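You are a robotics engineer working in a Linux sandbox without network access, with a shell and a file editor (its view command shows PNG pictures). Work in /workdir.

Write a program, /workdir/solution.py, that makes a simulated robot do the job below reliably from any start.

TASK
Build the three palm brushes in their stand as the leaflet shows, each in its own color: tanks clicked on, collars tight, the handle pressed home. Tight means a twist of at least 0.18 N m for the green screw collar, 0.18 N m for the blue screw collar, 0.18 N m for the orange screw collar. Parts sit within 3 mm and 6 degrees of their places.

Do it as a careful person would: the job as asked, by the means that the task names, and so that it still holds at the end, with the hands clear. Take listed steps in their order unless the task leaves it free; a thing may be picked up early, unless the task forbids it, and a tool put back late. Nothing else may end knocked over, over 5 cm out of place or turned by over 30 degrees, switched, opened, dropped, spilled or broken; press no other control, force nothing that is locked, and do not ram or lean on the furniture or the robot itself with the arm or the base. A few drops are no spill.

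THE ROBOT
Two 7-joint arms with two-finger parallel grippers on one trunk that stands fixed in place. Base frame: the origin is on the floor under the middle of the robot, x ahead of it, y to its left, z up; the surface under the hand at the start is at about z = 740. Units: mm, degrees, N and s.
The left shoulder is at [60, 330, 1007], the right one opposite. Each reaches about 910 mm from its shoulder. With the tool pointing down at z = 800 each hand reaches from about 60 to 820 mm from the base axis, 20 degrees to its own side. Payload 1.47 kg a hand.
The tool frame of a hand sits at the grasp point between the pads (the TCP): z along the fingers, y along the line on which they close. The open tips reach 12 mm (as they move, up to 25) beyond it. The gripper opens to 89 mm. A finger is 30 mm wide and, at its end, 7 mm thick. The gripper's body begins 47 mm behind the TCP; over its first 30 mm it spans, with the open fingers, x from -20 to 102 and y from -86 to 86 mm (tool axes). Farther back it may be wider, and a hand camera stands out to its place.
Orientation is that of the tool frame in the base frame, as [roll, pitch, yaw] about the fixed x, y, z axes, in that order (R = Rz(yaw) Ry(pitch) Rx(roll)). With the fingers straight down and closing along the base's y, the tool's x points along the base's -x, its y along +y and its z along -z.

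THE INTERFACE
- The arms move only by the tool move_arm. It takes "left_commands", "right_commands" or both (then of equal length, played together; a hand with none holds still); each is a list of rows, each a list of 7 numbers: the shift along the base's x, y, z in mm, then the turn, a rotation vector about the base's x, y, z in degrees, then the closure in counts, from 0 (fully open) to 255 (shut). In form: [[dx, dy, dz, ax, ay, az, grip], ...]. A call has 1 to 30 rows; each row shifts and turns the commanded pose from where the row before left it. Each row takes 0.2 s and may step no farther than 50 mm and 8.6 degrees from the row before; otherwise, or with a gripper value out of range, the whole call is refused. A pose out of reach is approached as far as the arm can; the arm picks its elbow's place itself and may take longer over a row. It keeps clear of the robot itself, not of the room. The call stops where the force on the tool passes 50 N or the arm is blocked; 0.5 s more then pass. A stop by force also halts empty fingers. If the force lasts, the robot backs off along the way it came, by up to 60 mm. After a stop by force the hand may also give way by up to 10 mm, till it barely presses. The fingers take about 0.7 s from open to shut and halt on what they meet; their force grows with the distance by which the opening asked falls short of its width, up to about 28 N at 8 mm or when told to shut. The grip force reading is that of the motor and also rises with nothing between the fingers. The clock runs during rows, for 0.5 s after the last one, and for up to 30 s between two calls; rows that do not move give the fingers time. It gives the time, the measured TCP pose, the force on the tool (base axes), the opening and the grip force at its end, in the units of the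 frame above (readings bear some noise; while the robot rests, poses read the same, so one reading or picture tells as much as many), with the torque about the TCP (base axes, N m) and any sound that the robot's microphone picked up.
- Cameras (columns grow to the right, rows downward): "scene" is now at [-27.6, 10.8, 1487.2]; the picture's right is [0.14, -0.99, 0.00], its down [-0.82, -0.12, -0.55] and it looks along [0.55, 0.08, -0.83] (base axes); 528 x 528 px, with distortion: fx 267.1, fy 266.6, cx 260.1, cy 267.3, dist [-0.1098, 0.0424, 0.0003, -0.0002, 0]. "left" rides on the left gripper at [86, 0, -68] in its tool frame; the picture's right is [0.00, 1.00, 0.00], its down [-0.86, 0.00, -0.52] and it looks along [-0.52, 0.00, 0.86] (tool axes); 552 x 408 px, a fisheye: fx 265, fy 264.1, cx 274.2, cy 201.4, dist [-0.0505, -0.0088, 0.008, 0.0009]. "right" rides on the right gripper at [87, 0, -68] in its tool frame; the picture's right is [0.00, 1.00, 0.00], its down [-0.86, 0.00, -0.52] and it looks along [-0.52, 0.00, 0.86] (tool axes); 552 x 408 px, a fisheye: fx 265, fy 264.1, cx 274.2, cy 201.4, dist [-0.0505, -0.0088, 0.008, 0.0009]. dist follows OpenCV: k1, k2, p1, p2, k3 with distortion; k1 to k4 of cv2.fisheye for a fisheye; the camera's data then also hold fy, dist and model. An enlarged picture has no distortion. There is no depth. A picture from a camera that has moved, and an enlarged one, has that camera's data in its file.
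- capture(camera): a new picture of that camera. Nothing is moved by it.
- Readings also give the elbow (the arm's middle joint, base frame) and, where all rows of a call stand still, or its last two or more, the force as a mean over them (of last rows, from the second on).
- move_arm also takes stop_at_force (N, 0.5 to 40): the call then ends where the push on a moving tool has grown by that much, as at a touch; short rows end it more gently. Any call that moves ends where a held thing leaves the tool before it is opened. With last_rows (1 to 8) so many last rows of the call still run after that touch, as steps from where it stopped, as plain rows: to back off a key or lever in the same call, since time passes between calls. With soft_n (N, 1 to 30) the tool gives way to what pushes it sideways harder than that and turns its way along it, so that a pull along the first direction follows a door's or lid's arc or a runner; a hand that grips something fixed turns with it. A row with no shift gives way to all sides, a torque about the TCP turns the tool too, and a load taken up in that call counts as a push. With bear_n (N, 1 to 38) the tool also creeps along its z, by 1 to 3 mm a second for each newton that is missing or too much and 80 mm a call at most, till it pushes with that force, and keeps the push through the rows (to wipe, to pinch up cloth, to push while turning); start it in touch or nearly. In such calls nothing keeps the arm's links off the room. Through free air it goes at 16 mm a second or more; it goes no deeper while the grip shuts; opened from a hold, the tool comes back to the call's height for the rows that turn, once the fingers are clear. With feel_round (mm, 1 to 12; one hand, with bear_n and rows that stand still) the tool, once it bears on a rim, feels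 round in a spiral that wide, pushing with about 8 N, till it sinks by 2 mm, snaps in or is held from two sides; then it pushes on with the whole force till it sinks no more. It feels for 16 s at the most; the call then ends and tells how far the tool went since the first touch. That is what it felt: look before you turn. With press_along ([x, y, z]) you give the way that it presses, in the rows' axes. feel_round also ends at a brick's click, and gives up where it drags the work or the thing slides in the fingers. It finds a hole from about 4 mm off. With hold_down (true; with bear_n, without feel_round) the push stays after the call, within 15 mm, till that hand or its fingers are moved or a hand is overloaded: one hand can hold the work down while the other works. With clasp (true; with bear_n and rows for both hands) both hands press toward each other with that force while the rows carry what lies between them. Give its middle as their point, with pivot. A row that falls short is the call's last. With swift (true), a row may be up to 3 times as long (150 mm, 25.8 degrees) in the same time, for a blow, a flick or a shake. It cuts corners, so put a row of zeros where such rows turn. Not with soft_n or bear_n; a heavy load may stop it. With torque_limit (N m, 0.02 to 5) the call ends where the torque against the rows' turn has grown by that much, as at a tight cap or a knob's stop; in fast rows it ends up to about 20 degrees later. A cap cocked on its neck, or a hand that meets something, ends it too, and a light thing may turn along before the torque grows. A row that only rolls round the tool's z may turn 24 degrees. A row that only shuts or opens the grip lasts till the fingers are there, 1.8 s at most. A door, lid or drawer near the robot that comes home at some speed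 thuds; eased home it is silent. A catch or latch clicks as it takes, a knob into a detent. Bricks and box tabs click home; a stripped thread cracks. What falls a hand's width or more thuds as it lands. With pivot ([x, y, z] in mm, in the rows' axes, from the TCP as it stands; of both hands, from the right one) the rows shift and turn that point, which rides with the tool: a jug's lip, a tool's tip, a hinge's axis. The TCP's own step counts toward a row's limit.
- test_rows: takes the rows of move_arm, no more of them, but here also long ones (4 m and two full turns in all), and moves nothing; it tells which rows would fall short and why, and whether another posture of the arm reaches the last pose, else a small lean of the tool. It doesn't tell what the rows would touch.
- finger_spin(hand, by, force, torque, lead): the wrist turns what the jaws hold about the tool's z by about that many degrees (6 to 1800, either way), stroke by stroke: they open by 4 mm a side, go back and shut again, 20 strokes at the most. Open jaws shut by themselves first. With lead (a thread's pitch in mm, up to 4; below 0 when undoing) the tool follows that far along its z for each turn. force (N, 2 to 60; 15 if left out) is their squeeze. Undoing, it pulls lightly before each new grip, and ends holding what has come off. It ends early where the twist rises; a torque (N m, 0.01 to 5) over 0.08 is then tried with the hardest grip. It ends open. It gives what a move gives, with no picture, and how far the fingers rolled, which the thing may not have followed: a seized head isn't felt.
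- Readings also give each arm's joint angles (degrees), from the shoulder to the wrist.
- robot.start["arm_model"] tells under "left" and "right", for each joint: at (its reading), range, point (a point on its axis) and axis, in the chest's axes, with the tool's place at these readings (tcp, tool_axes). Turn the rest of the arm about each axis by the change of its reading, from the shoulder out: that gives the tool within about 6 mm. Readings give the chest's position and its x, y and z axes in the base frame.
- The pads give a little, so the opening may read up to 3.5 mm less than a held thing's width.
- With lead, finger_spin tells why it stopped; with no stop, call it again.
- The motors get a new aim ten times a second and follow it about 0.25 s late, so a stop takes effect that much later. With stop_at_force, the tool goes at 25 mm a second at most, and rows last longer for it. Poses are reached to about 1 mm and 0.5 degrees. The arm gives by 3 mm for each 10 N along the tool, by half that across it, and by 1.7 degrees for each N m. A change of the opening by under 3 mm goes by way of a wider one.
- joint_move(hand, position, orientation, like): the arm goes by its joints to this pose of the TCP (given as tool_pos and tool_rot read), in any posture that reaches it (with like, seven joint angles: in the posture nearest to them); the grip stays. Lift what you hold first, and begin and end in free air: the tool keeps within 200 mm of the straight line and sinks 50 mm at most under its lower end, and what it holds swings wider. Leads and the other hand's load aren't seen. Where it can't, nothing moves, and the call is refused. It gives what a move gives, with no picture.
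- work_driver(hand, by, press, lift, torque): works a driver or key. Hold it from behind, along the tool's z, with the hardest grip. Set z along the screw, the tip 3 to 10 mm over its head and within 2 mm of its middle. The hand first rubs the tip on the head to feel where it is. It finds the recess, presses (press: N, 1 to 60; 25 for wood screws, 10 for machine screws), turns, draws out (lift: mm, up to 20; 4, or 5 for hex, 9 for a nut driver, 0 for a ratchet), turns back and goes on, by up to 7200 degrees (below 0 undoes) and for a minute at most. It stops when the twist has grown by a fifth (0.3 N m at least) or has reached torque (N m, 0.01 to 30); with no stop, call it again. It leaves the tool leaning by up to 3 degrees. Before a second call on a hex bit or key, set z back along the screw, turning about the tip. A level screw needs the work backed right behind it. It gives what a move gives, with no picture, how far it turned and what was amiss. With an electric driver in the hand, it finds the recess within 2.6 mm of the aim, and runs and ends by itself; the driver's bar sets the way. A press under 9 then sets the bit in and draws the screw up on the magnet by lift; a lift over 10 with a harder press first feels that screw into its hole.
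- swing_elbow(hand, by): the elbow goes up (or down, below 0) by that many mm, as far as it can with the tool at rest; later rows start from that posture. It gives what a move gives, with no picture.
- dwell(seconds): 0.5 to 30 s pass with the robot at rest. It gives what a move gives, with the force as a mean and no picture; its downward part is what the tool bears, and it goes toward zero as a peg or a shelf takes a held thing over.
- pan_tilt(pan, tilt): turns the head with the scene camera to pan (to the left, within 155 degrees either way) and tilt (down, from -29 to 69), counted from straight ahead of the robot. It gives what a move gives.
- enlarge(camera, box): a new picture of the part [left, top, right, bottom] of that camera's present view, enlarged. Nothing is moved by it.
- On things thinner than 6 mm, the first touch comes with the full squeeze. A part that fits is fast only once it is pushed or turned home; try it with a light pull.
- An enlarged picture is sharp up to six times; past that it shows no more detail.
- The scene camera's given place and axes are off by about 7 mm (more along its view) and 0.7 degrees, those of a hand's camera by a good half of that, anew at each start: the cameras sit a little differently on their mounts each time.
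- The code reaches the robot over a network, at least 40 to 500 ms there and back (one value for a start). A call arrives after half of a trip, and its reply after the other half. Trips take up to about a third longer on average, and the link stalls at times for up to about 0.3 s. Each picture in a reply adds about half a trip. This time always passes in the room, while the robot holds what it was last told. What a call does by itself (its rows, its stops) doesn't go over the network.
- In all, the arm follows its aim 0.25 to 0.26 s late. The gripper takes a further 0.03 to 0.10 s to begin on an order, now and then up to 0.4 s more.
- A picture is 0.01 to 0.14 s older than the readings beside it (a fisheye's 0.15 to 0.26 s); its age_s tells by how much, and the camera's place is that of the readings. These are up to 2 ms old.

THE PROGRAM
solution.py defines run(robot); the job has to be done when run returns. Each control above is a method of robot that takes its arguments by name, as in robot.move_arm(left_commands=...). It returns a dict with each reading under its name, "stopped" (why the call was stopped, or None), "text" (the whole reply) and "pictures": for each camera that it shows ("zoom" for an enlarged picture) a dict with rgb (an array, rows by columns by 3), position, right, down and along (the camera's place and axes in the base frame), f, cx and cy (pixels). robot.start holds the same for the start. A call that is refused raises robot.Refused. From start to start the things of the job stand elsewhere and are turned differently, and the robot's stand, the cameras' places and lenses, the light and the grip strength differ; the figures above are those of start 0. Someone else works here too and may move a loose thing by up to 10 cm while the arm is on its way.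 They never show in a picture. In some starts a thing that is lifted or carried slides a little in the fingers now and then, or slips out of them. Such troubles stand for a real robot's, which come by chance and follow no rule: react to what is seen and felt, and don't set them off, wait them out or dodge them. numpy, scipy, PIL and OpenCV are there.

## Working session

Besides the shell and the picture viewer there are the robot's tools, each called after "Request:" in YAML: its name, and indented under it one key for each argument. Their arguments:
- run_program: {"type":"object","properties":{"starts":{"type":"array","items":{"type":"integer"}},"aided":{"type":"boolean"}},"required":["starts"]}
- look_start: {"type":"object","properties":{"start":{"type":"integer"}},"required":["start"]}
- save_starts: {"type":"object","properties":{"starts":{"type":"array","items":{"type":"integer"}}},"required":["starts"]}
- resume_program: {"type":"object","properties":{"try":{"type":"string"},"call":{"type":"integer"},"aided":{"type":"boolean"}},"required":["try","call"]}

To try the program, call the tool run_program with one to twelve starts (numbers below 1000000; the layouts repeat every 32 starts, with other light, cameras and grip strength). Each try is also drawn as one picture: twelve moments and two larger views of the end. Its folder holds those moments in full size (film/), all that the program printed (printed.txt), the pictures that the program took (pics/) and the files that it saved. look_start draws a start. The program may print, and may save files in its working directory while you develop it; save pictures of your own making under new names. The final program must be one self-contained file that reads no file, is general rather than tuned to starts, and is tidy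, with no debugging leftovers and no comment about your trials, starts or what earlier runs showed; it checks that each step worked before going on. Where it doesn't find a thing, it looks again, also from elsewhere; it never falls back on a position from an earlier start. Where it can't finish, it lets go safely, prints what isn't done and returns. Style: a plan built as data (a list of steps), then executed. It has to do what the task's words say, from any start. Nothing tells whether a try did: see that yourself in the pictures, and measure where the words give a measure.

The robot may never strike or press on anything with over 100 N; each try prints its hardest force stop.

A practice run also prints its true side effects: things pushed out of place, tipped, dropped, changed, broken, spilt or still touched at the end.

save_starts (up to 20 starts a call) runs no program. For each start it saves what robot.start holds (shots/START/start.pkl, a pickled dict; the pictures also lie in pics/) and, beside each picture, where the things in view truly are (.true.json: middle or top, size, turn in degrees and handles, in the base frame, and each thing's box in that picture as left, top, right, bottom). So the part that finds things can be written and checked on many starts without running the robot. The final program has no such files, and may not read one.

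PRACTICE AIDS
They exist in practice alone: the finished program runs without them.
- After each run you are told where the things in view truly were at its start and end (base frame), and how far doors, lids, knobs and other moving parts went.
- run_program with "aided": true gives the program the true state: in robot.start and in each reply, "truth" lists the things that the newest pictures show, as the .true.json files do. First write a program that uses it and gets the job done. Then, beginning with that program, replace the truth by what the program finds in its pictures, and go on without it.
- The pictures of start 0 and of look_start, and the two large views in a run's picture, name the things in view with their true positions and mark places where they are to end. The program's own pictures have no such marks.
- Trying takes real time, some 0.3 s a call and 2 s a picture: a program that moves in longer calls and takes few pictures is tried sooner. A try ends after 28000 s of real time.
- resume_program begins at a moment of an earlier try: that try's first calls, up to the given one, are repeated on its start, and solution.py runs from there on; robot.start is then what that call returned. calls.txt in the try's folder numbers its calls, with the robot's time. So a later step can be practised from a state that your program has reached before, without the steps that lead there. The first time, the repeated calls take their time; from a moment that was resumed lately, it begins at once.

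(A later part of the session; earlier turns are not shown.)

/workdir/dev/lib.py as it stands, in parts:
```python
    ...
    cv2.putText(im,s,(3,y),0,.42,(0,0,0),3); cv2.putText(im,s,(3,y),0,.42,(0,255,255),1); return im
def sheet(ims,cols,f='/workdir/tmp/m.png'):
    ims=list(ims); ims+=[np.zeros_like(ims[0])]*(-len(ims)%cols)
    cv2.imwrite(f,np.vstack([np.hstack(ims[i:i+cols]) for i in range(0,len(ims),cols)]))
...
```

Request:
run_program:
  starts: [108,110,128,135,136,137]

```text
start 108: the program ran to its end; ended at 1433 s after 950 calls; force stops 0; side effects: none; picture: runs/032_start108/film.png
truly, at the start (base frame, mm): green brush head middle [587.0, 233.0, 770.0], turned -146.0 degrees; soap valve middle [370.0, -115.0, 763.0], turned -87.0 degrees; soap plunger middle [352.0, 224.0, 760.0], turned -39.0 degrees; green push button middle [389.0, -23.0, 761.0], turned 99.0 degrees; blue brush head middle [348.0, 132.0, 765.0], turned -120.0 degrees; soap valve middle [474.0, 28.0, 763.0], turned -150.0 degrees; soap plunger middle [686.0, -138.0, 760.0], turned -17.0 degrees; blue push button middle [635.0, -305.0, 761.0], turned 42.0 degrees; orange brush head middle [686.0, 108.0, 767.0], turned 25.0 degrees; soap valve middle [655.0, -70.0, 763.0], turned 155.0 degrees; soap plunger middle [674.0, -34.0, 772.0], turned -4.0 degrees; orange push button middle [424.0, -312.0, 761.0], turned 9.0 degrees; green soap tank middle [570.0, 342.0, 776.0], turned 140.0 degrees; green screw collar middle [625.0, -203.0, 760.0], turned -106.0 degrees; blue soap tank middle [697.0, 349.0, 770.0], turned -112.0 degrees; blue screw collar middle [354.0, -201.0, 756.0], turned 161.0 degrees
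truly, at the end (base frame, mm): green brush head middle [559.0, 132.0, 780.0], turned 151.0 degrees; soap valve middle [559.0, -41.0, 793.0], turned -155.0 degrees; soap plunger middle [559.0, -41.0, 826.0], turned -88.0 degrees; green push button middle [560.0, 131.0, 849.0], turned 66.0 degrees; blue brush head middle [559.0, 46.0, 780.0], turned 179.0 degrees; soap valve middle [560.0, 132.0, 793.0], turned -180.0 degrees; soap plunger middle [559.0, 46.0, 826.0], turned -60.0 degrees; blue push button middle [559.0, 47.0, 849.0], turned 14.0 degrees; orange brush head middle [559.0, -41.0, 780.0], turned -66.0 degrees; soap valve middle [559.0, 47.0, 793.0], turned 87.0 degrees; soap plunger middle [560.0, 132.0, 826.0], turned -35.0 degrees; orange push button middle [559.0, -41.0, 849.0], turned 27.0 degrees; green soap tank middle [559.0, 132.0, 816.0], turned 77.0 degrees; green screw collar middle [559.0, 132.0, 838.0], turned 46.0 degrees; blue soap tank middle [559.0, 46.0, 816.0], turned 71.0 degrees; blue screw collar middle [559.0, 46.0, 838.0], turned -72.0 degrees
put in the head of the orange brush: the orange head is not where it was
put in the head of the orange brush: the orange head is not where it was
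put in the head of the orange brush: the orange head is not where it was
put in the head of the orange brush: the orange head is not where it was
All three brushes are built and the handle is home.

start 110: the program ran to its end; ended at 1138 s after 698 calls; force stops 0; side effects: none; picture: runs/032_start110/film.png
truly, at the start (base frame, mm): green brush head middle [593.0, 142.0, 765.0], turned -70.0 degrees; soap valve middle [436.0, 318.0, 763.0], turned 107.0 degrees; soap plunger middle [373.0, 161.0, 772.0], turned 36.0 degrees; green push button middle [349.0, -244.0, 761.0], turned -157.0 degrees; blue brush head middle [493.0, 397.0, 770.0], turned -75.0 degrees; soap valve middle [280.0, -76.0, 763.0], turned 39.0 degrees; soap plunger middle [365.0, 278.0, 772.0], turned 176.0 degrees; blue push button middle [469.0, -212.0, 761.0], turned 176.0 degrees; orange brush head middle [370.0, 450.0, 765.0], turned 50.0 degrees; soap valve middle [328.0, 114.0, 763.0], turned 23.0 degrees; soap plunger middle [238.0, 72.0, 760.0], turned 31.0 degrees; orange push button middle [545.0, -274.0, 761.0], turned -60.0 degrees; green soap tank middle [615.0, 314.0, 764.0], turned -17.0 degrees; green screw collar middle [569.0, -126.0, 760.0], turned 156.0 degrees; blue soap tank middle [498.0, 284.0, 776.0], turned 67.0 degrees; blue screw collar middle [616.0, -251.0, 748.0], turned -24.0 degrees
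truly, at the end (base frame, mm): green brush head middle [458.0, 131.0, 780.0], turned 36.0 degrees; soap valve middle [457.0, -42.0, 793.0], turned -1.0 degrees; soap plunger middle [459.0, 130.0, 826.0], turned -45.0 degrees; green push button middle [459.0, 130.0, 849.0], turned 159.0 degrees; blue brush head middle [459.0, 44.0, 780.0], turned 164.0 degrees; soap valve middle [459.0, 43.0, 793.0], turned -71.0 degrees; soap plunger middle [458.0, -42.0, 826.0], turned 51.0 degrees; blue push button middle [460.0, 43.0, 849.0], turned 114.0 degrees; orange brush head middle [458.0, -41.0, 780.0], turned -105.0 degrees; soap valve middle [458.0, 130.0, 793.0], turned -51.0 degrees; soap plunger middle [459.0, 43.0, 826.0], turned -28.0 degrees; orange push button middle [458.0, -42.0, 849.0], turned -97.0 degrees; green soap tank middle [458.0, 131.0, 816.0], turned -135.0 degrees; green screw collar middle [458.0, 131.0, 838.0], turned -92.0 degrees; blue soap tank middle [459.0, 44.0, 816.0], turned -38.0 degrees; blue screw collar middle [459.0, 44.0, 838.0], turned 119.0 degrees
All three brushes are built and the handle is home.

start 128: the program ran to its end; ended at 1366 s after 818 calls; force stops 0; side effects: none; picture: runs/032_start128/film.png
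truly, at the start (base frame, mm): green brush head middle [538.0, 224.0, 770.0], turned 96.0 degrees; soap valve middle [378.0, 51.0, 763.0], turned -29.0 degrees; soap plunger middle [434.0, -307.0, 772.0], turned 177.0 degrees; green push button middle [396.0, -193.0, 761.0], turned 86.0 degrees; blue brush head middle [603.0, 371.0, 770.0], turned 65.0 degrees; soap valve middle [664.0, 25.0, 763.0], turned 57.0 degrees; soap plunger middle [437.0, -243.0, 772.0], turned 21.0 degrees; blue push button middle [567.0, -236.0, 761.0], turned 171.0 degrees; orange brush head middle [428.0, 190.0, 770.0], turned 26.0 degrees; soap valve middle [417.0, -147.0, 763.0], turned -32.0 degrees; soap plunger middle [432.0, 3.0, 772.0], turned -56.0 degrees; orange push button middle [618.0, -347.0, 757.0], turned 52.0 degrees; green soap tank middle [387.0, 423.0, 776.0], turned 48.0 degrees; green screw collar middle [679.0, -128.0, 759.0], turned -55.0 degrees; blue soap tank middle [444.0, 498.0, 764.0], turned 130.0 degrees; blue screw collar middle [520.0, -150.0, 760.0], turned -90.0 degrees
truly, at the end (base frame, mm): green brush head middle [559.0, 131.0, 780.0], turned 15.0 degrees; soap valve middle [558.0, -40.0, 793.0], turned -73.0 degrees; soap plunger middle [557.0, -40.0, 826.0], turned 99.0 degrees; green push button middle [559.0, 131.0, 849.0], turned 50.0 degrees; blue brush head middle [558.0, 45.0, 780.0], turned 9.0 degrees; soap valve middle [559.0, 131.0, 793.0], turned -11.0 degrees; soap plunger middle [558.0, 44.0, 826.0], turned -89.0 degrees; blue push button middle [558.0, 45.0, 849.0], turned -170.0 degrees; orange brush head middle [557.0, -40.0, 780.0], turned -125.0 degrees; soap valve middle [558.0, 45.0, 793.0], turned -108.0 degrees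; soap plunger middle [559.0, 131.0, 826.0], turned -103.0 degrees; orange push button middle [558.0, -39.0, 849.0], turned 43.0 degrees; green soap tank middle [559.0, 131.0, 816.0], turned -47.0 degrees; green screw collar middle [559.0, 131.0, 838.0], turned 86.0 degrees; blue soap tank middle [558.0, 45.0, 816.0], turned 47.0 degrees; blue screw collar middle [558.0, 45.0, 838.0], turned 20.0 degrees
put in the head of the blue brush: the fingers missed the blue head
carry the red valve: the left hand did not arrive: stopped in row 1 (left hand): the held thing left the tool; the commanded pose is now the measured one
put in the valve of the blue brush: the red valve slipped out
All three brushes are built and the handle is home.

start 135: the program ran to its end; ended at 1120 s after 958 calls; force stops 0; side effects: none; picture: runs/032_start135/film.png
truly, at the start (base frame, mm): green brush head middle [513.0, 391.0, 767.0], turned 179.0 degrees; soap valve middle [363.0, -64.0, 763.0], turned -179.0 degrees; soap plunger middle [421.0, -322.0, 772.0], turned -20.0 degrees; green push button middle [373.0, -263.0, 761.0], turned 30.0 degrees; blue brush head middle [447.0, 200.0, 770.0], turned -55.0 degrees; soap valve middle [386.0, 13.0, 763.0], turned -17.0 degrees; soap plunger middle [238.0, 58.0, 760.0], turned -159.0 degrees; blue push button middle [251.0, -209.0, 755.0], turned -155.0 degrees; orange brush head middle [344.0, 192.0, 770.0], turned 44.0 degrees; soap valve middle [280.0, -48.0, 763.0], turned -62.0 degrees; soap plunger middle [406.0, -397.0, 760.0], turned 99.0 degrees; orange push button middle [563.0, 18.0, 761.0], turned 6.0 degrees; green soap tank middle [481.0, 298.0, 776.0], turned 28.0 degrees; green screw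 collar middle [564.0, -105.0, 760.0], turned 3.0 degrees; blue soap tank middle [346.0, 285.0, 776.0], turned -63.0 degrees; blue screw collar middle [525.0, -301.0, 760.0], turned 130.0 degrees
truly, at the end (base frame, mm): green brush head middle [460.0, 82.0, 780.0], turned 53.0 degrees; soap valve middle [459.0, -90.0, 793.0], turned 20.0 degrees; soap plunger middle [459.0, -4.0, 826.0], turned -57.0 degrees; green push button middle [460.0, 82.0, 849.0], turned -22.0 degrees; blue brush head middle [459.0, -4.0, 780.0], turned -151.0 degrees; soap valve middle [460.0, 81.0, 793.0], turned -98.0 degrees; soap plunger middle [460.0, 81.0, 826.0], turned 148.0 degrees; blue push button middle [459.0, -5.0, 849.0], turned 169.0 degrees; orange brush head middle [459.0, -90.0, 780.0], turned -67.0 degrees; soap valve middle [459.0, -4.0, 793.0], turned -95.0 degrees; soap plunger middle [459.0, -90.0, 826.0], turned 71.0 degrees; orange push button middle [460.0, -90.0, 849.0], turned -75.0 degrees; green soap tank middle [460.0, 82.0, 816.0], turned -83.0 degrees; green screw collar middle [460.0, 82.0, 838.0], turned 109.0 degrees; blue soap tank middle [459.0, -4.0, 816.0], turned -159.0 degrees; blue screw collar middle [459.0, -4.0, 838.0], turned -96.0 degrees
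survey the parts: joint_move was refused: it found no way there; nothing moved
put in the valve of the blue brush: the fingers missed the red valve
All three brushes are built and the handle is home.

start 136: the program ran to its end; ended at 1032 s after 706 calls; force stops 0; side effects: none; picture: runs/032_start136/film.png
truly, at the start (base frame, mm): green brush head middle [541.0, 179.0, 770.0], turned 16.0 degrees; soap valve middle [640.0, 245.0, 763.0], turned -28.0 degrees; soap plunger middle [472.0, 157.0, 772.0], turned 32.0 degrees; green push button middle [683.0, -191.0, 757.0], turned -105.0 degrees; blue brush head middle [535.0, 297.0, 770.0], turned -107.0 degrees; soap valve middle [457.0, 233.0, 763.0], turned -156.0 degrees; soap plunger middle [389.0, -232.0, 772.0], turned -162.0 degrees; blue push button middle [487.0, -296.0, 761.0], turned -57.0 degrees; orange brush head middle [654.0, 346.0, 770.0], turned 79.0 degrees; soap valve middle [335.0, 227.0, 751.0], turned 1.0 degrees; soap plunger middle [795.0, -246.0, 749.0], turned 96.0 degrees; orange push button middle [659.0, -338.0, 761.0], turned -79.0 degrees; green soap tank middle [434.0, 357.0, 776.0], turned 117.0 degrees; green screw collar middle [584.0, -196.0, 760.0], turned -2.0 degrees; blue soap tank middle [387.0, 282.0, 776.0], turned 167.0 degrees; blue screw collar middle [683.0, -124.0, 757.0], turned -106.0 degrees
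truly, at the end (base frame, mm): green brush head middle [559.0, 81.0, 780.0], turned -44.0 degrees; soap valve middle [559.0, 80.0, 793.0], turned -102.0 degrees; soap plunger middle [559.0, 80.0, 826.0], turned -43.0 degrees; green push button middle [559.0, 80.0, 849.0], turned -108.0 degrees; blue brush head middle [559.0, -6.0, 780.0], turned 167.0 degrees; soap valve middle [559.0, -5.0, 793.0], turned 129.0 degrees; blue push button middle [559.0, -6.0, 849.0], turned -99.0 degrees; orange brush head middle [559.0, -92.0, 780.0], turned -29.0 degrees; soap valve middle [559.0, -92.0, 793.0], turned -112.0 degrees; soap plunger middle [559.0, -92.0, 826.0], turned -165.0 degrees; orange push button middle [559.0, -92.0, 849.0], turned -112.0 degrees; green soap tank middle [559.0, 81.0, 816.0], turned 26.0 degrees; green screw collar middle [559.0, 81.0, 838.0], turned 124.0 degrees; blue soap tank middle [559.0, -6.0, 816.0], turned 96.0 degrees; blue screw collar middle [559.0, -6.0, 838.0], turned 25.0 degrees; orange soap tank middle [559.0, -92.0, 816.0], turned -94.0 degrees
All three brushes are built and the handle is home.

start 137: the program ran to its end; ended at 1119 s after 767 calls; force stops 0; side effects: none; picture: runs/032_start137/film.png
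truly, at the start (base frame, mm): green brush head middle [686.0, 46.0, 767.0], turned 47.0 degrees; soap valve middle [336.0, -38.0, 751.0], turned 104.0 degrees; soap plunger middle [695.0, -200.0, 760.0], turned -100.0 degrees; green push button middle [416.0, -240.0, 761.0], turned 170.0 degrees; blue brush head middle [633.0, 246.0, 770.0], turned 11.0 degrees; soap valve middle [457.0, 9.0, 763.0], turned 178.0 degrees; soap plunger middle [339.0, 87.0, 760.0], turned 126.0 degrees; blue push button middle [346.0, -171.0, 749.0], turned 148.0 degrees; orange brush head middle [348.0, 294.0, 765.0], turned -90.0 degrees; soap valve middle [429.0, 173.0, 763.0], turned 43.0 degrees; soap plunger middle [484.0, -142.0, 772.0], turned 116.0 degrees; orange push button middle [696.0, -56.0, 749.0], turned -93.0 degrees; green soap tank middle [518.0, 316.0, 776.0], turned -59.0 degrees; green screw collar middle [624.0, -366.0, 760.0], turned 86.0 degrees; blue soap tank middle [434.0, 275.0, 776.0], turned 77.0 degrees; blue screw collar middle [382.0, -380.0, 760.0], turned -84.0 degrees
truly, at the end (base frame, mm): green brush head middle [562.0, 46.0, 780.0], turned -20.0 degrees; soap valve middle [565.0, -125.0, 793.0], turned 52.0 degrees; soap plunger middle [564.0, -40.0, 826.0], turned -142.0 degrees; green push button middle [561.0, 46.0, 849.0], turned 130.0 degrees; blue brush head middle [563.0, -40.0, 780.0], turned -79.0 degrees; soap valve middle [562.0, 47.0, 793.0], turned 128.0 degrees; soap plunger middle [564.0, -125.0, 826.0], turned 34.0 degrees; blue push button middle [563.0, -41.0, 849.0], turned 106.0 degrees; orange brush head middle [564.0, -125.0, 780.0], turned -92.0 degrees; soap valve middle [563.0, -40.0, 793.0], turned -29.0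 degrees; soap plunger middle [562.0, 46.0, 826.0], turned 84.0 degrees; orange push button middle [564.0, -125.0, 849.0], turned -139.0 degrees; green soap tank middle [562.0, 46.0, 816.0], turned -143.0 degrees; green screw collar middle [562.0, 46.0, 838.0], turned -51.0 degrees; blue soap tank middle [563.0, -40.0, 816.0], turned -9.0 degrees; blue screw collar middle [563.0, -40.0, 838.0], turned 57.0 degrees
put in the head of the blue brush: the fingers missed the blue head
put in the tank of the green brush: the green tank does not go down
All three brushes are built and the handle is home.
```

```bash
cd /workdir; ls runs/032_start108 runs/032_start108/pics | head -150 | tr '\n' ' '; echo; sed -n 1,5p runs/032_start108/calls.txt; cat tools/show.py; cat src/i_scout.py
```

```text
runs/032_start108: calls.txt film film.png pics printed.txt solution.py  runs/032_start108/pics: 000_left.json 000_left.png 000_right.json 000_right.png 000_scene.json 000_scene.png 006_zoom.json 006_zoom.png 007_zoom.json 007_zoom.png 008_zoom.json 008_zoom.png 012_zoom.json 012_zoom.png 016_zoom.json 016_zoom.png 019_zoom.json 019_zoom.png 030_zoom.json 030_zoom.png 033_zoom.json 033_zoom.png 037_zoom.json 037_zoom.png 040_zoom.json 040_zoom.png 046_zoom.json 046_zoom.png 050_zoom.json 050_zoom.png 053_zoom.json 053_zoom.png 064_zoom.json 064_zoom.png 067_zoom.json 067_zoom.png 071_zoom.json 071_zoom.png 074_zoom.json 074_zoom.png 078_zoom.json 078_zoom.png 079_zoom.json 079_zoom.png 080_zoom.json 080_zoom.png 081_zoom.json 081_zoom.png 082_zoom.json 082_zoom.png 083_zoom.json 083_zoom.png 087_zoom.json 087_zoom.png 093_zoom.json 093_zoom.png 097_zoom.json 097_zoom.png 1001_zoom.json 1001_zoom.png 1004_zoom.json 1004_zoom.png 1007_zoom.json 1007_zoom.png 101_zoom.json 101_zoom.png 104_zoom.json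 104_zoom.png 108_zoom.json 108_zoom.png 112_zoom.json 112_zoom.png 113_zoom.json 113_zoom.png 114_zoom.json 114_zoom.png 115_zoom.json 115_zoom.png 119_zoom.json 119_zoom.png 122_zoom.json 122_zoom.png 131_zoom.json 131_zoom.png 142_zoom.json 142_zoom.png 145_zoom.json 145_zoom.png 156_zoom.json 156_zoom.png 160_zoom.json 160_zoom.png 169_zoom.json 169_zoom.png 175_zoom.json 175_zoom.png 179_zoom.json 179_zoom.png 180_zoom.json 180_zoom.png 185_zoom.json 185_zoom.png 189_zoom.json 189_zoom.png 192_zoom.json 192_zoom.png 195_zoom.json 195_zoom.png 198_zoom.json 198_zoom.png 202_zoom.json 202_zoom.png 205_zoom.json 205_zoom.png 206_zoom.json 206_zoom.png 207_zoom.json 207_zoom.png 214_zoom.json 214_zoom.png 218_zoom.json 218_zoom.png 221_zoom.json 221_zoom.png 222_zoom.json 222_zoom.png 228_zoom.json 228_zoom.png 231_zoom.json 231_zoom.png 234_zoom.json 234_zoom.png 237_zoom.json 237_zoom.png 240_zoom.json 240_zoom.png 244_zoom.json 244_zoom.png 247_zoom.json 247_zoom.png 248_zoom.json 
1 0.2 s test_rows
2 3.0 s move_arm
3 3.3 s test_rows
4 6.2 s move_arm
5 6.5 s enlarge
# show.py run n1 n2 ... [-z zoom] : kept views with the found (or expected) part drawn
exec(open('/workdir/dev/lib.py').read())
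a=sys.argv[1:]; z=1.5; size=400
if '-z' in a: i=a.index('-z'); z=float(a[i+1]); del a[i:i+2]
if '-s' in a: i=a.index('-s'); size=int(a[i+1]); del a[i:i+2]
ims=[]
for x in a:
    if not x.isdigit(): V={v.d['n']:v for v in views('/workdir/runs/'+x)}; continue
    v=V[int(x)]; p=rich(v.d.get('found')) or rich(v.d.get('part')); im=bgr(v)
    cv2.drawContours(im,cv2.findContours(v.hidden,cv2.RETR_LIST,1)[0],-1,(0,0,255),1)
    ps=[p] if p else bench_of(v).loose if v.d['bench'] else []
    ims.append(label(draw(v,ps,z if p else None,size,im),f"{x} {v.d['tag']} {p and round(p.score,2)}"))
sheet(ims,min(len(ims),1600//size))
# ------------------------------------------------------------------ looking around

GAZE = vec(-0.36, 0, 0.933)     # from a hand's camera past its fingers, in the tool's axes
NEAR_TILES = [(0, 0), (0, 330), (0, -330)]
FAR_TILES = [(0, 660), (280, 380), (280, -330), (280, 700)]
SWEEP = sorted(itertools.product((-140, 60, 240), range(-330, 700, 190)), key=lambda place: norm(place))
# For the left hand: its yaw and lean, its camera's distance, and how far left of the middle seat it aims.
CALIBRATION_VIEWS = ((75, 0, 250, 70), (90, 0, 165, 0), (0, 0, 200, -60), (-90, 0, 165, 0), (-100, 0, 250, -50),
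                     (-60, 30, 240, 0), (0, 0, 200, 70))


class Scout:
    """Finds and measures things with the three cameras, and keeps the bench up to date."""

    def __init__(self, link, arms):
        self.link, self.arms = link, arms
        self.head = Eye(link, "scene", link.robot.start["pictures"]["scene"])
        self.bench = None
        self.mirages = []   # sightings that a close look did not bear out
        self.vain_searches = 0

    def obstacles(self, arm):
        unknown = [Block(Frame([700, 0, TABLE_Z]), (500, 900, 150))]
        others = [block for other in self.arms if other is not arm for block in other.blocks()]
        return (self.bench.blocks() if self.bench else unknown) + others

    def park(self, *arms):
        for arm in arms:
            for _ in range(4):
                if arm.rests:
                    break
                route = arm.route(arm.rest, self.obstacles(arm))
                if route:
                    arm.travel(route, still=0)
                else:
                    arm.shift(UP * 40, step=5, stop_at_force=8)
            else:
                raise Trouble(f"the {arm.side} hand has no clear way to its rest")

    def make_way(self, arm):
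        self.park(*(other for other in self.arms if other is not arm))

    def from_head(self, point, radius):
        return self.head.look(Eye.given(self.head.lens), point, radius)

    def hover(self, arm, point, distance, yaws, lean=0.0):
        """Bring a hand's camera over a point, at the first of these yaws that it can take."""
        self.make_way(arm)
        for stretch, yaw in itertools.product((0, 12, 25, 40), yaws):
            axes = spin(level(arm.bearing(point) - 90) * stretch) @ downward(yaw, lean, yaw)
            goal = Frame(point - axes @ (arm.mount.p + distance * GAZE), axes)
            route = arm.reaches(goal) and arm.route(goal, self.obstacles(arm), FULL_OPENING)
            if route:
                arm.set_opening(FULL_OPENING)
                arm.travel(route)
                return True
        return False

    def hovering(self, point, distance, sides=3):
        """Gives the nearer arm each time it has its camera over a point, from another side."""
        arm = min(self.arms, key=lambda arm: norm(point - arm.shoulder) + 0.3 * norm(point - arm.aim.p))
        for turn in np.roll([0, 100, -100], self.vain_searches)[:sides]:
            if self.hover(arm, point, distance, arm.bearing(point) + turn + vec(0, 45, -45)):
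                yield arm

    def find_stand(self):
        self.park(*self.arms)
        for gaze in (None, (0, 52), (25, 48), (-25, 48)):
            if gaze:
                self.link("pan_tilt", pan=gaze[0], tilt=gaze[1])
                self.head.lens = self.link("capture", camera="scene")["pictures"]["scene"]
            for y in (0, 280, -280):
                view = self.from_head(vec(530, y, PLATE_Z), 240)
                view.gains = rough_gains(view)
                stand, order = stand_in(view) or (None, None)
                if stand:
                    self.head.gains = grey_gains(view, stand)
                    leaflet = self.leaflet_behind(stand)
                    if leaflet:
                        self.bench = Bench(stand, order, leaflet)
                        self.bench.loose = [handle_in_holders(self.from_head(stand.out(HANDLE_HOME), 240), stand)]
                        return
        raise Trouble("the stand and its leaflet were not found")

    def calibrate(self, side):
        arm, bench = next(arm for arm in self.arms if arm.side == side), self.bench
        eye, middle = arm.eye, bench.stand.out([0, 0, PLATE_Z])
        eye.correction, eye.offset = BASE, np.zeros(3)
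        views, tools = [], []
        for yaw, lean, distance, y in np.multiply(CALIBRATION_VIEWS, [arm.outward, 1, 1, arm.outward]):
            if self.hover(arm, bench.stand.out([0, y, PLATE_Z]), distance, [yaw], lean):
                views.append(arm.look(middle, 115))
                tools.append(arm.tool)
        if len(views) < 5:
            raise Trouble(f"the {side} hand cannot view the stand")
        eye.offset = solve_offset(tools, [view.camera for view in views])
        eye.gains = np.median([grey_gains(view, bench.stand) for view in views], axis=0)
        for view in views:
            view.camera, view.gains = view.camera.shifted(eye.offset), eye.gains
        eye.correction, bench.stand = solve_camera(views, bench.stand, bench.order, 4, 20)

    def calibrate_head(self):
        bench = self.bench
        self.park(*self.arms)
        self.head.correction = BASE
        view = self.from_head(bench.stand.out([0, 0, PLATE_Z]), 240)
        self.head.correction, _ = solve_camera([view], bench.stand, bench.order, 8, 0.05)
        bench.loose = []
        bench.leaflet = self.leaflet_behind(bench.stand) or bench.leaflet

    def leaflet_behind(self, stand):
        return leaflet_in(self.from_head(stand.out([200, 0, PLATE_Z]), 420), stand)

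    def add_missing(self, views, least):
        """Take the missing parts that these views show into the bench's list. Gives them."""
        bench = self.bench
        for view in views:
            bench.hide_in(view)
        found = parts_in(views, bench.missing(), bench.stand)
        found = [part for part in found if part.score > least and not any(map(part.overlaps, bench.loose))]
        bench.loose += found
        return found

    def search_round(self, point, radius, distance, sides=1):
        return any(self.add_missing([arm.look(point, radius)], LIKELY) for arm in self.hovering(point, distance, sides))

    def survey(self):
        """Find the missing parts: from the head and, where that misses or doubts one, from close by."""
        bench = self.bench
        for tiles in (NEAR_TILES, FAR_TILES):
            if not bench.missing():
                return
            self.park(*self.arms)
            if ("handle", "wood") in bench.missing():
                handle = handle_in_holders(self.from_head(bench.holders().centre, 140), bench.stand)
                bench.loose += [handle] * (handle.score > SEEN)
            views = [self.from_head(bench.stand.out([*tile, PLATE_Z]), 240) for tile in tiles]
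            for part in self.add_missing(views, SEEN):
                if part.score < LIKELY or part.tilt > 5 or any(map(part.overlaps, self.mirages)):
                    bench.loose.remove(part)
                    self.search_round(part.centre, max(75, 1.5 * part.shape.bound), 220, sides=2)
        for place in SWEEP:
            if bench.missing() and self.vain_searches < 3:
                self.search_round(bench.stand.out([*place, BOARD_Z]), 160, 300)
        self.vain_searches += bool(bench.missing())

    def examine(self, arm, part):
        """Measure a loose part from where the hand is; it may have been moved."""
        bench = self.bench
        for radius in (part.shape.bound + 30, 150):
            view = arm.look(part.centre, radius)
            bench.hide_in(view, part)
            raised = part.bottom if part.bottom > PLATE_Z + 3 else 0
            if part.shape.round or part.tilt > 30:
                pixel = view.project(part.centre if part.shape.round else part.waist)
                found = [search(view, part.kind, part.color, pixel, bench.stand, raised, [part.frame])]
            else:
                found = [handle_in_holders(view, bench.stand)]
            if found[0].score < (SURE if part.shape.round else LIKELY):
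                found += parts_in([view], [(part.kind, part.color)], bench.stand)
            found = max(found, key=lambda seen: seen.score + 0.05 * seen.matches(part))
            if found.score > (CONFIRMED if found.matches(part) else LIKELY):
                bench.loose[bench.loose.index(part)] = found
                return found
        bench.loose.remove(part)
        self.mirages.append(part)
        raise Trouble(f"the {part} is not where it was")

    def seated(self, arm, seat):
        """The part as a hand's camera sees it in its seat, or None if it does not sit there."""
        view = arm.look(seat.centre, seat.shape.bound + 22)
        self.bench.hide_in(view, seat)
        part = track(view, seat.showing_from(seat.fitting.shows), 4, pointing(UP, 1.5), bottom_at(seat.bottom))
        free = fit(view, part, pointing(UP, 6), bottom_at(seat.bottom, 5), reaches=(2, 1.2, 0.7, 0.5))
        most_tilt, most_rise = (4.5, 3) if seat.shape.radius > 10 else (12, 6)    # a pin is either in or well up
        if (part.score > (0.45 if seat.shape.round else 0.3) and norm(part.centre - seat.centre) < 4
                and free.tilt < most_tilt and abs(free.centre[2] - seat.centre[2]) < most_rise):
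            return seat.shifted((part.centre - seat.centre) * [1, 1, 0])
        return None

    def follow_stand(self):
        """Measure the stand again, by its outline: it is loose and may have been moved."""
        bench, flat = self.bench, (pointing(UP, 0.05), bottom_at(BOARD_Z, 0.02))
        for arm in self.hovering(bench.stand.out([0, 0, PLATE_Z]), 330):
            known = Part("stand", "white", bench.stand.shifted(UP * BOARD_Z), shows_from=0)
            view = arm.look(known.centre, 165)
            bench.hide_in(view)
            found = track(view, known, 10, *flat)
            if found.score > LIKELY:
                if norm(found.corners - known.corners, axis=1).max() > 0.9:
                    bench.move_stand(found.frame)
                return
            view = arm.look(known.centre, 260)
            small = coarse(view, known.shape, known.centre)
            starts = [known.at(known.frame @ Frame([x, y, 0], spin(UP * turn))) for turn in range(-15, 16, 3)
                      for x, y in itertools.product((-90, -30, 30, 90), repeat=2)]
            found = track(view, best_of(best_shift(small, start, 35) for start in starts), 5, *flat)
            if found.score > 0.4:
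                bench.move_stand(found.frame)
        raise Trouble("the stand is not seen well")

    def look_at_seat(self, seat):
        sightings = (self.seated(arm, seat) for arm in self.hovering(seat.centre, 190 + seat.shape.height / 2))
        return next(filter(None, sightings), None)

    def inspect(self, brush):
        """See how far a brush is really built, and whether its next part lies askew on it."""
        bench = self.bench
        for kind in STACK[len(bench.stack(brush))::-1] if brush else ["handle"]:
            known = bench.built.pop((kind, brush), None)
            part = self.look_at_seat(known or bench.seat(kind, brush))
            if part:
                bench.built[kind, brush] = part
                return
            seat = bench.seat(kind, brush)
            if brush and (kind, seat.color) in bench.missing() and self.find_askew(seat):
                return

    def find_askew(self, seat):
        """Whether a part is found on its seat without sitting in it; it then counts as loose."""
        for arm in self.hovering(seat.centre, 200, sides=2):
            view = arm.look(seat.centre, seat.shape.bound + 30)
            self.bench.hide_in(view, seat)
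            part = best_of(search(view, seat.kind, seat.color, view.project(seat.centre + UP * up), self.bench.stand,
                                  seat.bottom + up) for up in (0, seat.fitting.mouth - seat.bottom))
            if part.score > LIKELY and part.bottom > seat.bottom - 4:
                self.bench.loose.append(part)
                return True
        return False
```

```bash
cd /workdir && cat > tools/pics.py <<'EOF'
# pics.py RUN a b [size]: contact sheet of the program's pictures with call numbers a..b
import sys,glob,cv2,numpy as np,os
run=sys.argv[1]; a,b=int(sys.argv[2]),int(sys.argv[3]); size=int(sys.argv[4]) if len(sys.argv)>4 else 200
fs=sorted((int(os.path.basename(f).split('_')[0]),f) for f in glob.glob(f'/workdir/runs/{run}/pics/*_zoom.png'))
ims=[]
for n,f in fs:
    if a<=n<=b:
        im=cv2.resize(cv2.imread(f),(size,size),interpolation=cv2.INTER_AREA); cv2.putText(im,str(n),(3,14),0,.5,(0,0,0),3); cv2.putText(im,str(n),(3,14),0,.5,(0,255,255),1); ims.append(im)
c=min(len(ims),1600//size); ims+=[np.zeros_like(ims[0])]*(-len(ims)%c)
cv2.imwrite('/workdir/tmp/m.png',np.vstack([np.hstack(ims[i:i+c]) for i in range(0,len(ims),c)]))
EOF
python3 tools/pics.py 032_start108 175 300 200; cat src/d3_fit.py | sed -n 95,210p; cat src/d4_survey.py
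```

```text
def scored(view, part):
    part.score = float(scores(view, part)[0])
    return part


def best_of(parts):
    return max(parts, key=lambda part: part.score)


def slid(view, part, pixel, bottom):
    """The part with its middle on a pixel's ray and its lowest point at a height."""
    above = part.centre[2] - part.bottom
    return part.shifted(view.hit(pixel, bottom + above) - part.centre)


def best_shift(view, part, within):
    """The part moved on its level, by up to within mm, to where it matches best."""
    span = min(int(within * view.scale(part.centre) / 2) + 1, MARGIN // 4)
    found = scores(view, part, span)
    shift = 2 * (vec(*divmod(found.argmax(), 2 * span + 1))[::-1] - span)
    part = slid(view, part, view.project(part.centre) + shift, part.bottom)
    part.score = found.max()
    return part


def coarse(view, shape, point):
    return view.reduced(max(32 / shape.bound, 0.9) / view.scale(point))


ATTITUDES = [Frame.along(np.zeros(3), spin(level(360 * i / count) * tilt) @ UP)
             for tilt, count in ((0, 1), (180, 1), (22, 8), (42, 12), (66, 12), (90, 24), (114, 12),
                                 (138, 10), (158, 6))
             for i in range(count)]
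FALLEN_OVER = [Frame(np.zeros(3), spin(UP * yaw) @ spin([tilt, 0, 0])) for yaw in range(0, 360, 6) for tilt in (88, 65)]


def search(view, kind, color, pixel, stand, raised=0.0, guesses=()):
    """The pose in which a part at about this pixel matches best. It may be raised to a given height."""
    shape = SHAPES[kind]
    point = view.hit(pixel, max(BOARD_Z, raised) + shape.round * shape.height / 2)
    small = coarse(view, shape, point)
    tries = []
    for frame in [*(ATTITUDES if shape.round else FALLEN_OVER), *guesses]:
        part = Part(kind, color, frame, shows_from=0 if raised else None)
        ground = min(grounds_near(stand, point, 0 if part.lies_flat else shape.bound))
        part = slid(view, part, pixel, max(ground, raised))
        if not shape.round:     # the pixel is on the handle's bar
            part = part.shifted(view.hit(pixel, part.waist[2]) - part.waist)
        tries.append(best_shift(small, part, 0.6 * shape.bound))
    best = sorted(tries, key=lambda part: -part.score)[:6]
    if best[0].score < 0.3:
        return best[0]
    return best_of(settle(view, small, part, stand) for part in {tries[0], *best} if part.score > 0.7 * best[0].score)


def can_rest(part, ground, stand, margin):
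    """Whether the ground lies under the part's foot, and nothing higher is in the part's way."""
    heights = part.corners[:, 2]
    sunk = any(np.any((beyond(stand, part.corners, surface) < -margin) & (heights < surface.top - 4))
               for surface in (BOARD, PLATE))
    return not sunk and ground in grounds_near(stand, part.corners[heights < ground + 1.5].mean(axis=0), margin)


def settle(view, small, part, stand):
    """Fit a loose part, first freely and then resting on the ground that is under it."""
    level_rules = [pointing(part.frame.axis, 0.1)] if abs(part.frame.axis[2]) > 0.9999 else []
    rough = bottom_at(part.bottom, 8)
    part = fit(small, part, rough, *level_rules, reaches=(4, 3, 2, 1))
    part = fit(view, part, rough, *level_rules, reaches=(1.5, 0.7))
    scale, bottom = view.scale(part.centre), part.bottom
    doubt = 3 + 0.6 * view.f / scale ** 2 / part.shape.bound
    for ground in sorted((TABLE_Z, BOARD_Z, PLATE_Z), key=lambda z: abs(z - bottom)):
        there = slid(view, part, view.project(part.centre), ground)
        if abs(ground - bottom) < doubt and can_rest(there, ground, stand, 1.5 + 3 / scale):
            part = fit(view, there, bottom_at(ground), *level_rules, reaches=(0.8, 0.5))
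            propped = len(grounds_near(stand, part.centre, part.shape.bound)) > 1
            scored(view, part).score += 0.05 * len(level_rules) - 0.06 * (not part.lies_flat and not propped)
            return part
    scored(view, part).score -= 0.08
    return part


def track(view, part, within, *rules):
    """Fit a part that is known to lie about so, up to within mm off."""
    small = coarse(view, part.shape, part.centre)
    part = fit(small, best_shift(small, part, within), *rules, reaches=(3, 1.5))
    return scored(view, fit(view, part, *rules, reaches=(1.5, 0.8, 0.5)))


def in_fingers(view, tool, part):
    """Fit a held part, which may have slid or turned between the pads."""
    x, y, z = tool.R.T
    part, small = part.showing_from(0), coarse(view, part.shape, part.centre)
    along_pads = [2] if part.shape.round else np.argsort(np.abs(y @ part.frame.R))[:2]

    def between(there):
        return (there.waist - tool.p) @ y / 0.7, *np.degrees(y @ there.frame.R[:, along_pads]) / 0.7

    def unmoved(way):
        return lambda there: ((there.centre - part.centre) @ unit(way) / 0.12,
                              *np.degrees(there.frame.axis - part.frame.axis) / 0.7)

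    def fitted(start, *rules):
        rough = fit(small, start, between, *rules)
        return scored(view, fit(view, rough, between, *rules, reaches=(1.2, 0.7, 0.5)))

    found = fitted(part, unmoved(view.camera.p - part.centre))
    if norm(found.centre - part.centre) > 1.2:      # then it has most likely slid straight down
        found = fitted(found, unmoved(np.cross(y, UP)))
    starts = [scored(small, part.at(part.frame.turned(y * turn, tool.p + 15 * z).shifted(x * across + z * along)))
              for turn in range(-20, 21, 10) for across in range(-9, 10, 3) for along in range(-6, 13, 3)]
    starts.sort(key=lambda start: -start.score)
    free = best_of(map(fitted, [found] + starts[:4]))
    depth = abs((free.centre - found.centre) @ unit(view.camera.p - part.centre)) / part.shape.bound
    return (free if free.score > found.score + 0.05 + 0.33 * depth else found).showing_from(None)
# ------------------------------------------------------------------ finding things

# Grades for the score of a fit; the lowest is enough for a part that is seen where it was expected.
CONFIRMED, SEEN, LIKELY, SURE = 0.42, 0.48, 0.58, 0.72


def leaflet_in(view, stand):
    """The leaflet's frame: origin in the middle of its foot, y along the foot, z up its face."""
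    width, height = LEAFLET_SIZE
    foot, side = np.linspace(-0.47, 0.47, 24) * width, np.linspace(0.04, 0.45, 8) * height
    rim = vec(*[(0, y, 0) for y in foot], *[(0, s * width / 2, z) for s in (-1, 1) for z in side])
    inward = vec(*[(0, 0, 1) for _ in foot], *[(0, -s, 0) for s in (-1, 1) for _ in side])
    pale = view.rgb.min(axis=2)

    def frame(place):
        return stand @ Frame([*place[:2], TABLE_Z], spin(UP * place[2]) @ spin([0, LEAFLET_LEAN, 0]))

    def contrast(place, gap):
        inside, outside = (sample(pale, view.project(frame(place).out(rim + s * inward))) for s in (gap, -gap))
        return np.clip((inside - outside) / (inside + outside + 0.02), -0.25, 0.25).mean()

    best = vec(230, 0, 0)
    for step, counts in ((16, (7, 18, 6)), (6, (3, 3, 3)), (2.5, (2, 2, 2))):
        places = itertools.product(*(range(-count, count + 1) for count in counts))
        best = max((best + vec(*place) * step * [1, 1, 0.25] for place in places),
                   key=lambda place: contrast(place, step))
    return frame(best) if contrast(best, 4) > 0.1 else None


def clues(view, paint, stand):
    """From 0 to 1, where in the picture it is worth searching for a part with this paint."""
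    rows, columns = view.hidden.shape
    points = view.hit(np.mgrid[:columns, :rows].T, BOARD_Z + 8)
    off_table, off_board = (beyond(stand, points, surface) for surface in (TABLE, BOARD))
    found = view.paint(paint) * (off_table < 15) * (view.hidden == 0)
    if paint in TABLE_PAINTS:   # on the table only sharp edges tell
        sharp = cv2.erode(found, np.ones((7, 7))) * ramp(view.gradient[0] - view.grain - 0.03, 0.02)
        found = found * np.maximum(cv2.dilate(sharp * (off_table < -18), np.ones((9, 9))), off_board < -15)
    if paint == "white":        # only small bright patches tell
        size = int(26 * view.scale(points[rows // 2, columns // 2]))
        value = view.hsv[2]
        ground = cv2.morphologyEx(value, cv2.MORPH_OPEN, np.ones((size, size)))
        found = found * ramp(value / (ground + 0.01) - 1.2, 0.2)
    return found.astype(np.float32)


def handle_in_holders(view, stand):
    """The handle as it matches best with both legs in its holders, or with one leg on or beside its holder."""
    home = Part("handle", "wood", stand.home @ Frame(HANDLE_HOME))
    small = coarse(view, home.shape, home.centre)

    def turned(leg, *by):
        return home.at(home.frame @ BASE.turned(by, vec(leg, 0, 0)))

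    def fitted(start):
        return track(view, start, 12, lambda part: (part.frame.p - start.frame.p) / vec(3, 3, 0.5))

    leans = range(-6, 7, 3)
    found = best_of(fitted(turned(0, lean, 0, 0)) for lean in leans)
    if found.score > SURE:
        return found
    askew = [turned(leg, lean, tilt * np.sign(leg), turn).shifted(UP * rise) for leg in HANDLE_LEGS for lean in leans
             for tilt, rise, turn in ((8, 2, 0), (10, 0, 0), (0, 0, 10), (0, 0, -10), (0, 0, 22), (0, 0, -22))]
    askew.sort(key=lambda start: -best_shift(small, start, 4).score)
    return best_of([found, *map(fitted, askew[:8])])


def parts_in(views, wanted, stand):
    """The wanted parts, given as pairs of kind and color, as far as the views show them."""
    models = [Part(kind, color, None) for kind, color in sorted(set(wanted))]
    paints = sorted({model.paint for model in models}, key=lambda paint: ("pale" in paint, paint))
    found = [handle_in_holders(view, stand) for view in views if ("handle", "wood") in wanted]
    for paint, view in itertools.product(paints, views):
        alike = [model for model in models if model.paint == paint]
        scale = view.scale(view.hit(vec(*view.hidden.shape[::-1]) / 2, BOARD_Z))
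        radius = int(0.3 * scale * min(model.fitting.bands[-1].width for model in alike)) + 1
        left = clues(view, paint, stand)
        for _ in range(8):
            for part in found:
                if part.score > SURE:
                    cover(left, view.project(part.corners), 0, 3)
            _, most, _, pixel = cv2.minMaxLoc(cv2.GaussianBlur(left, (0, 0), radius))
            if most < 0.25:
                break
            cv2.circle(left, pixel, 2 * radius, 0, -1)
            found += [search(view, model.kind, model.color, vec(*pixel), stand) for model in alike]
    return sort_out([part for part in found if part.score > SEEN], wanted)


def sort_out(sightings, wanted):
    """The best sightings: no more of a part than are wanted, and no two in one place."""
    wanted, parts = list(wanted), []
    for part in sorted(sightings, key=lambda part: -part.score):
        if (part.kind, part.color) in wanted and not any(part.overlaps(other) for other in parts):
            wanted.remove((part.kind, part.color))
            parts.append(part)
    return parts
```

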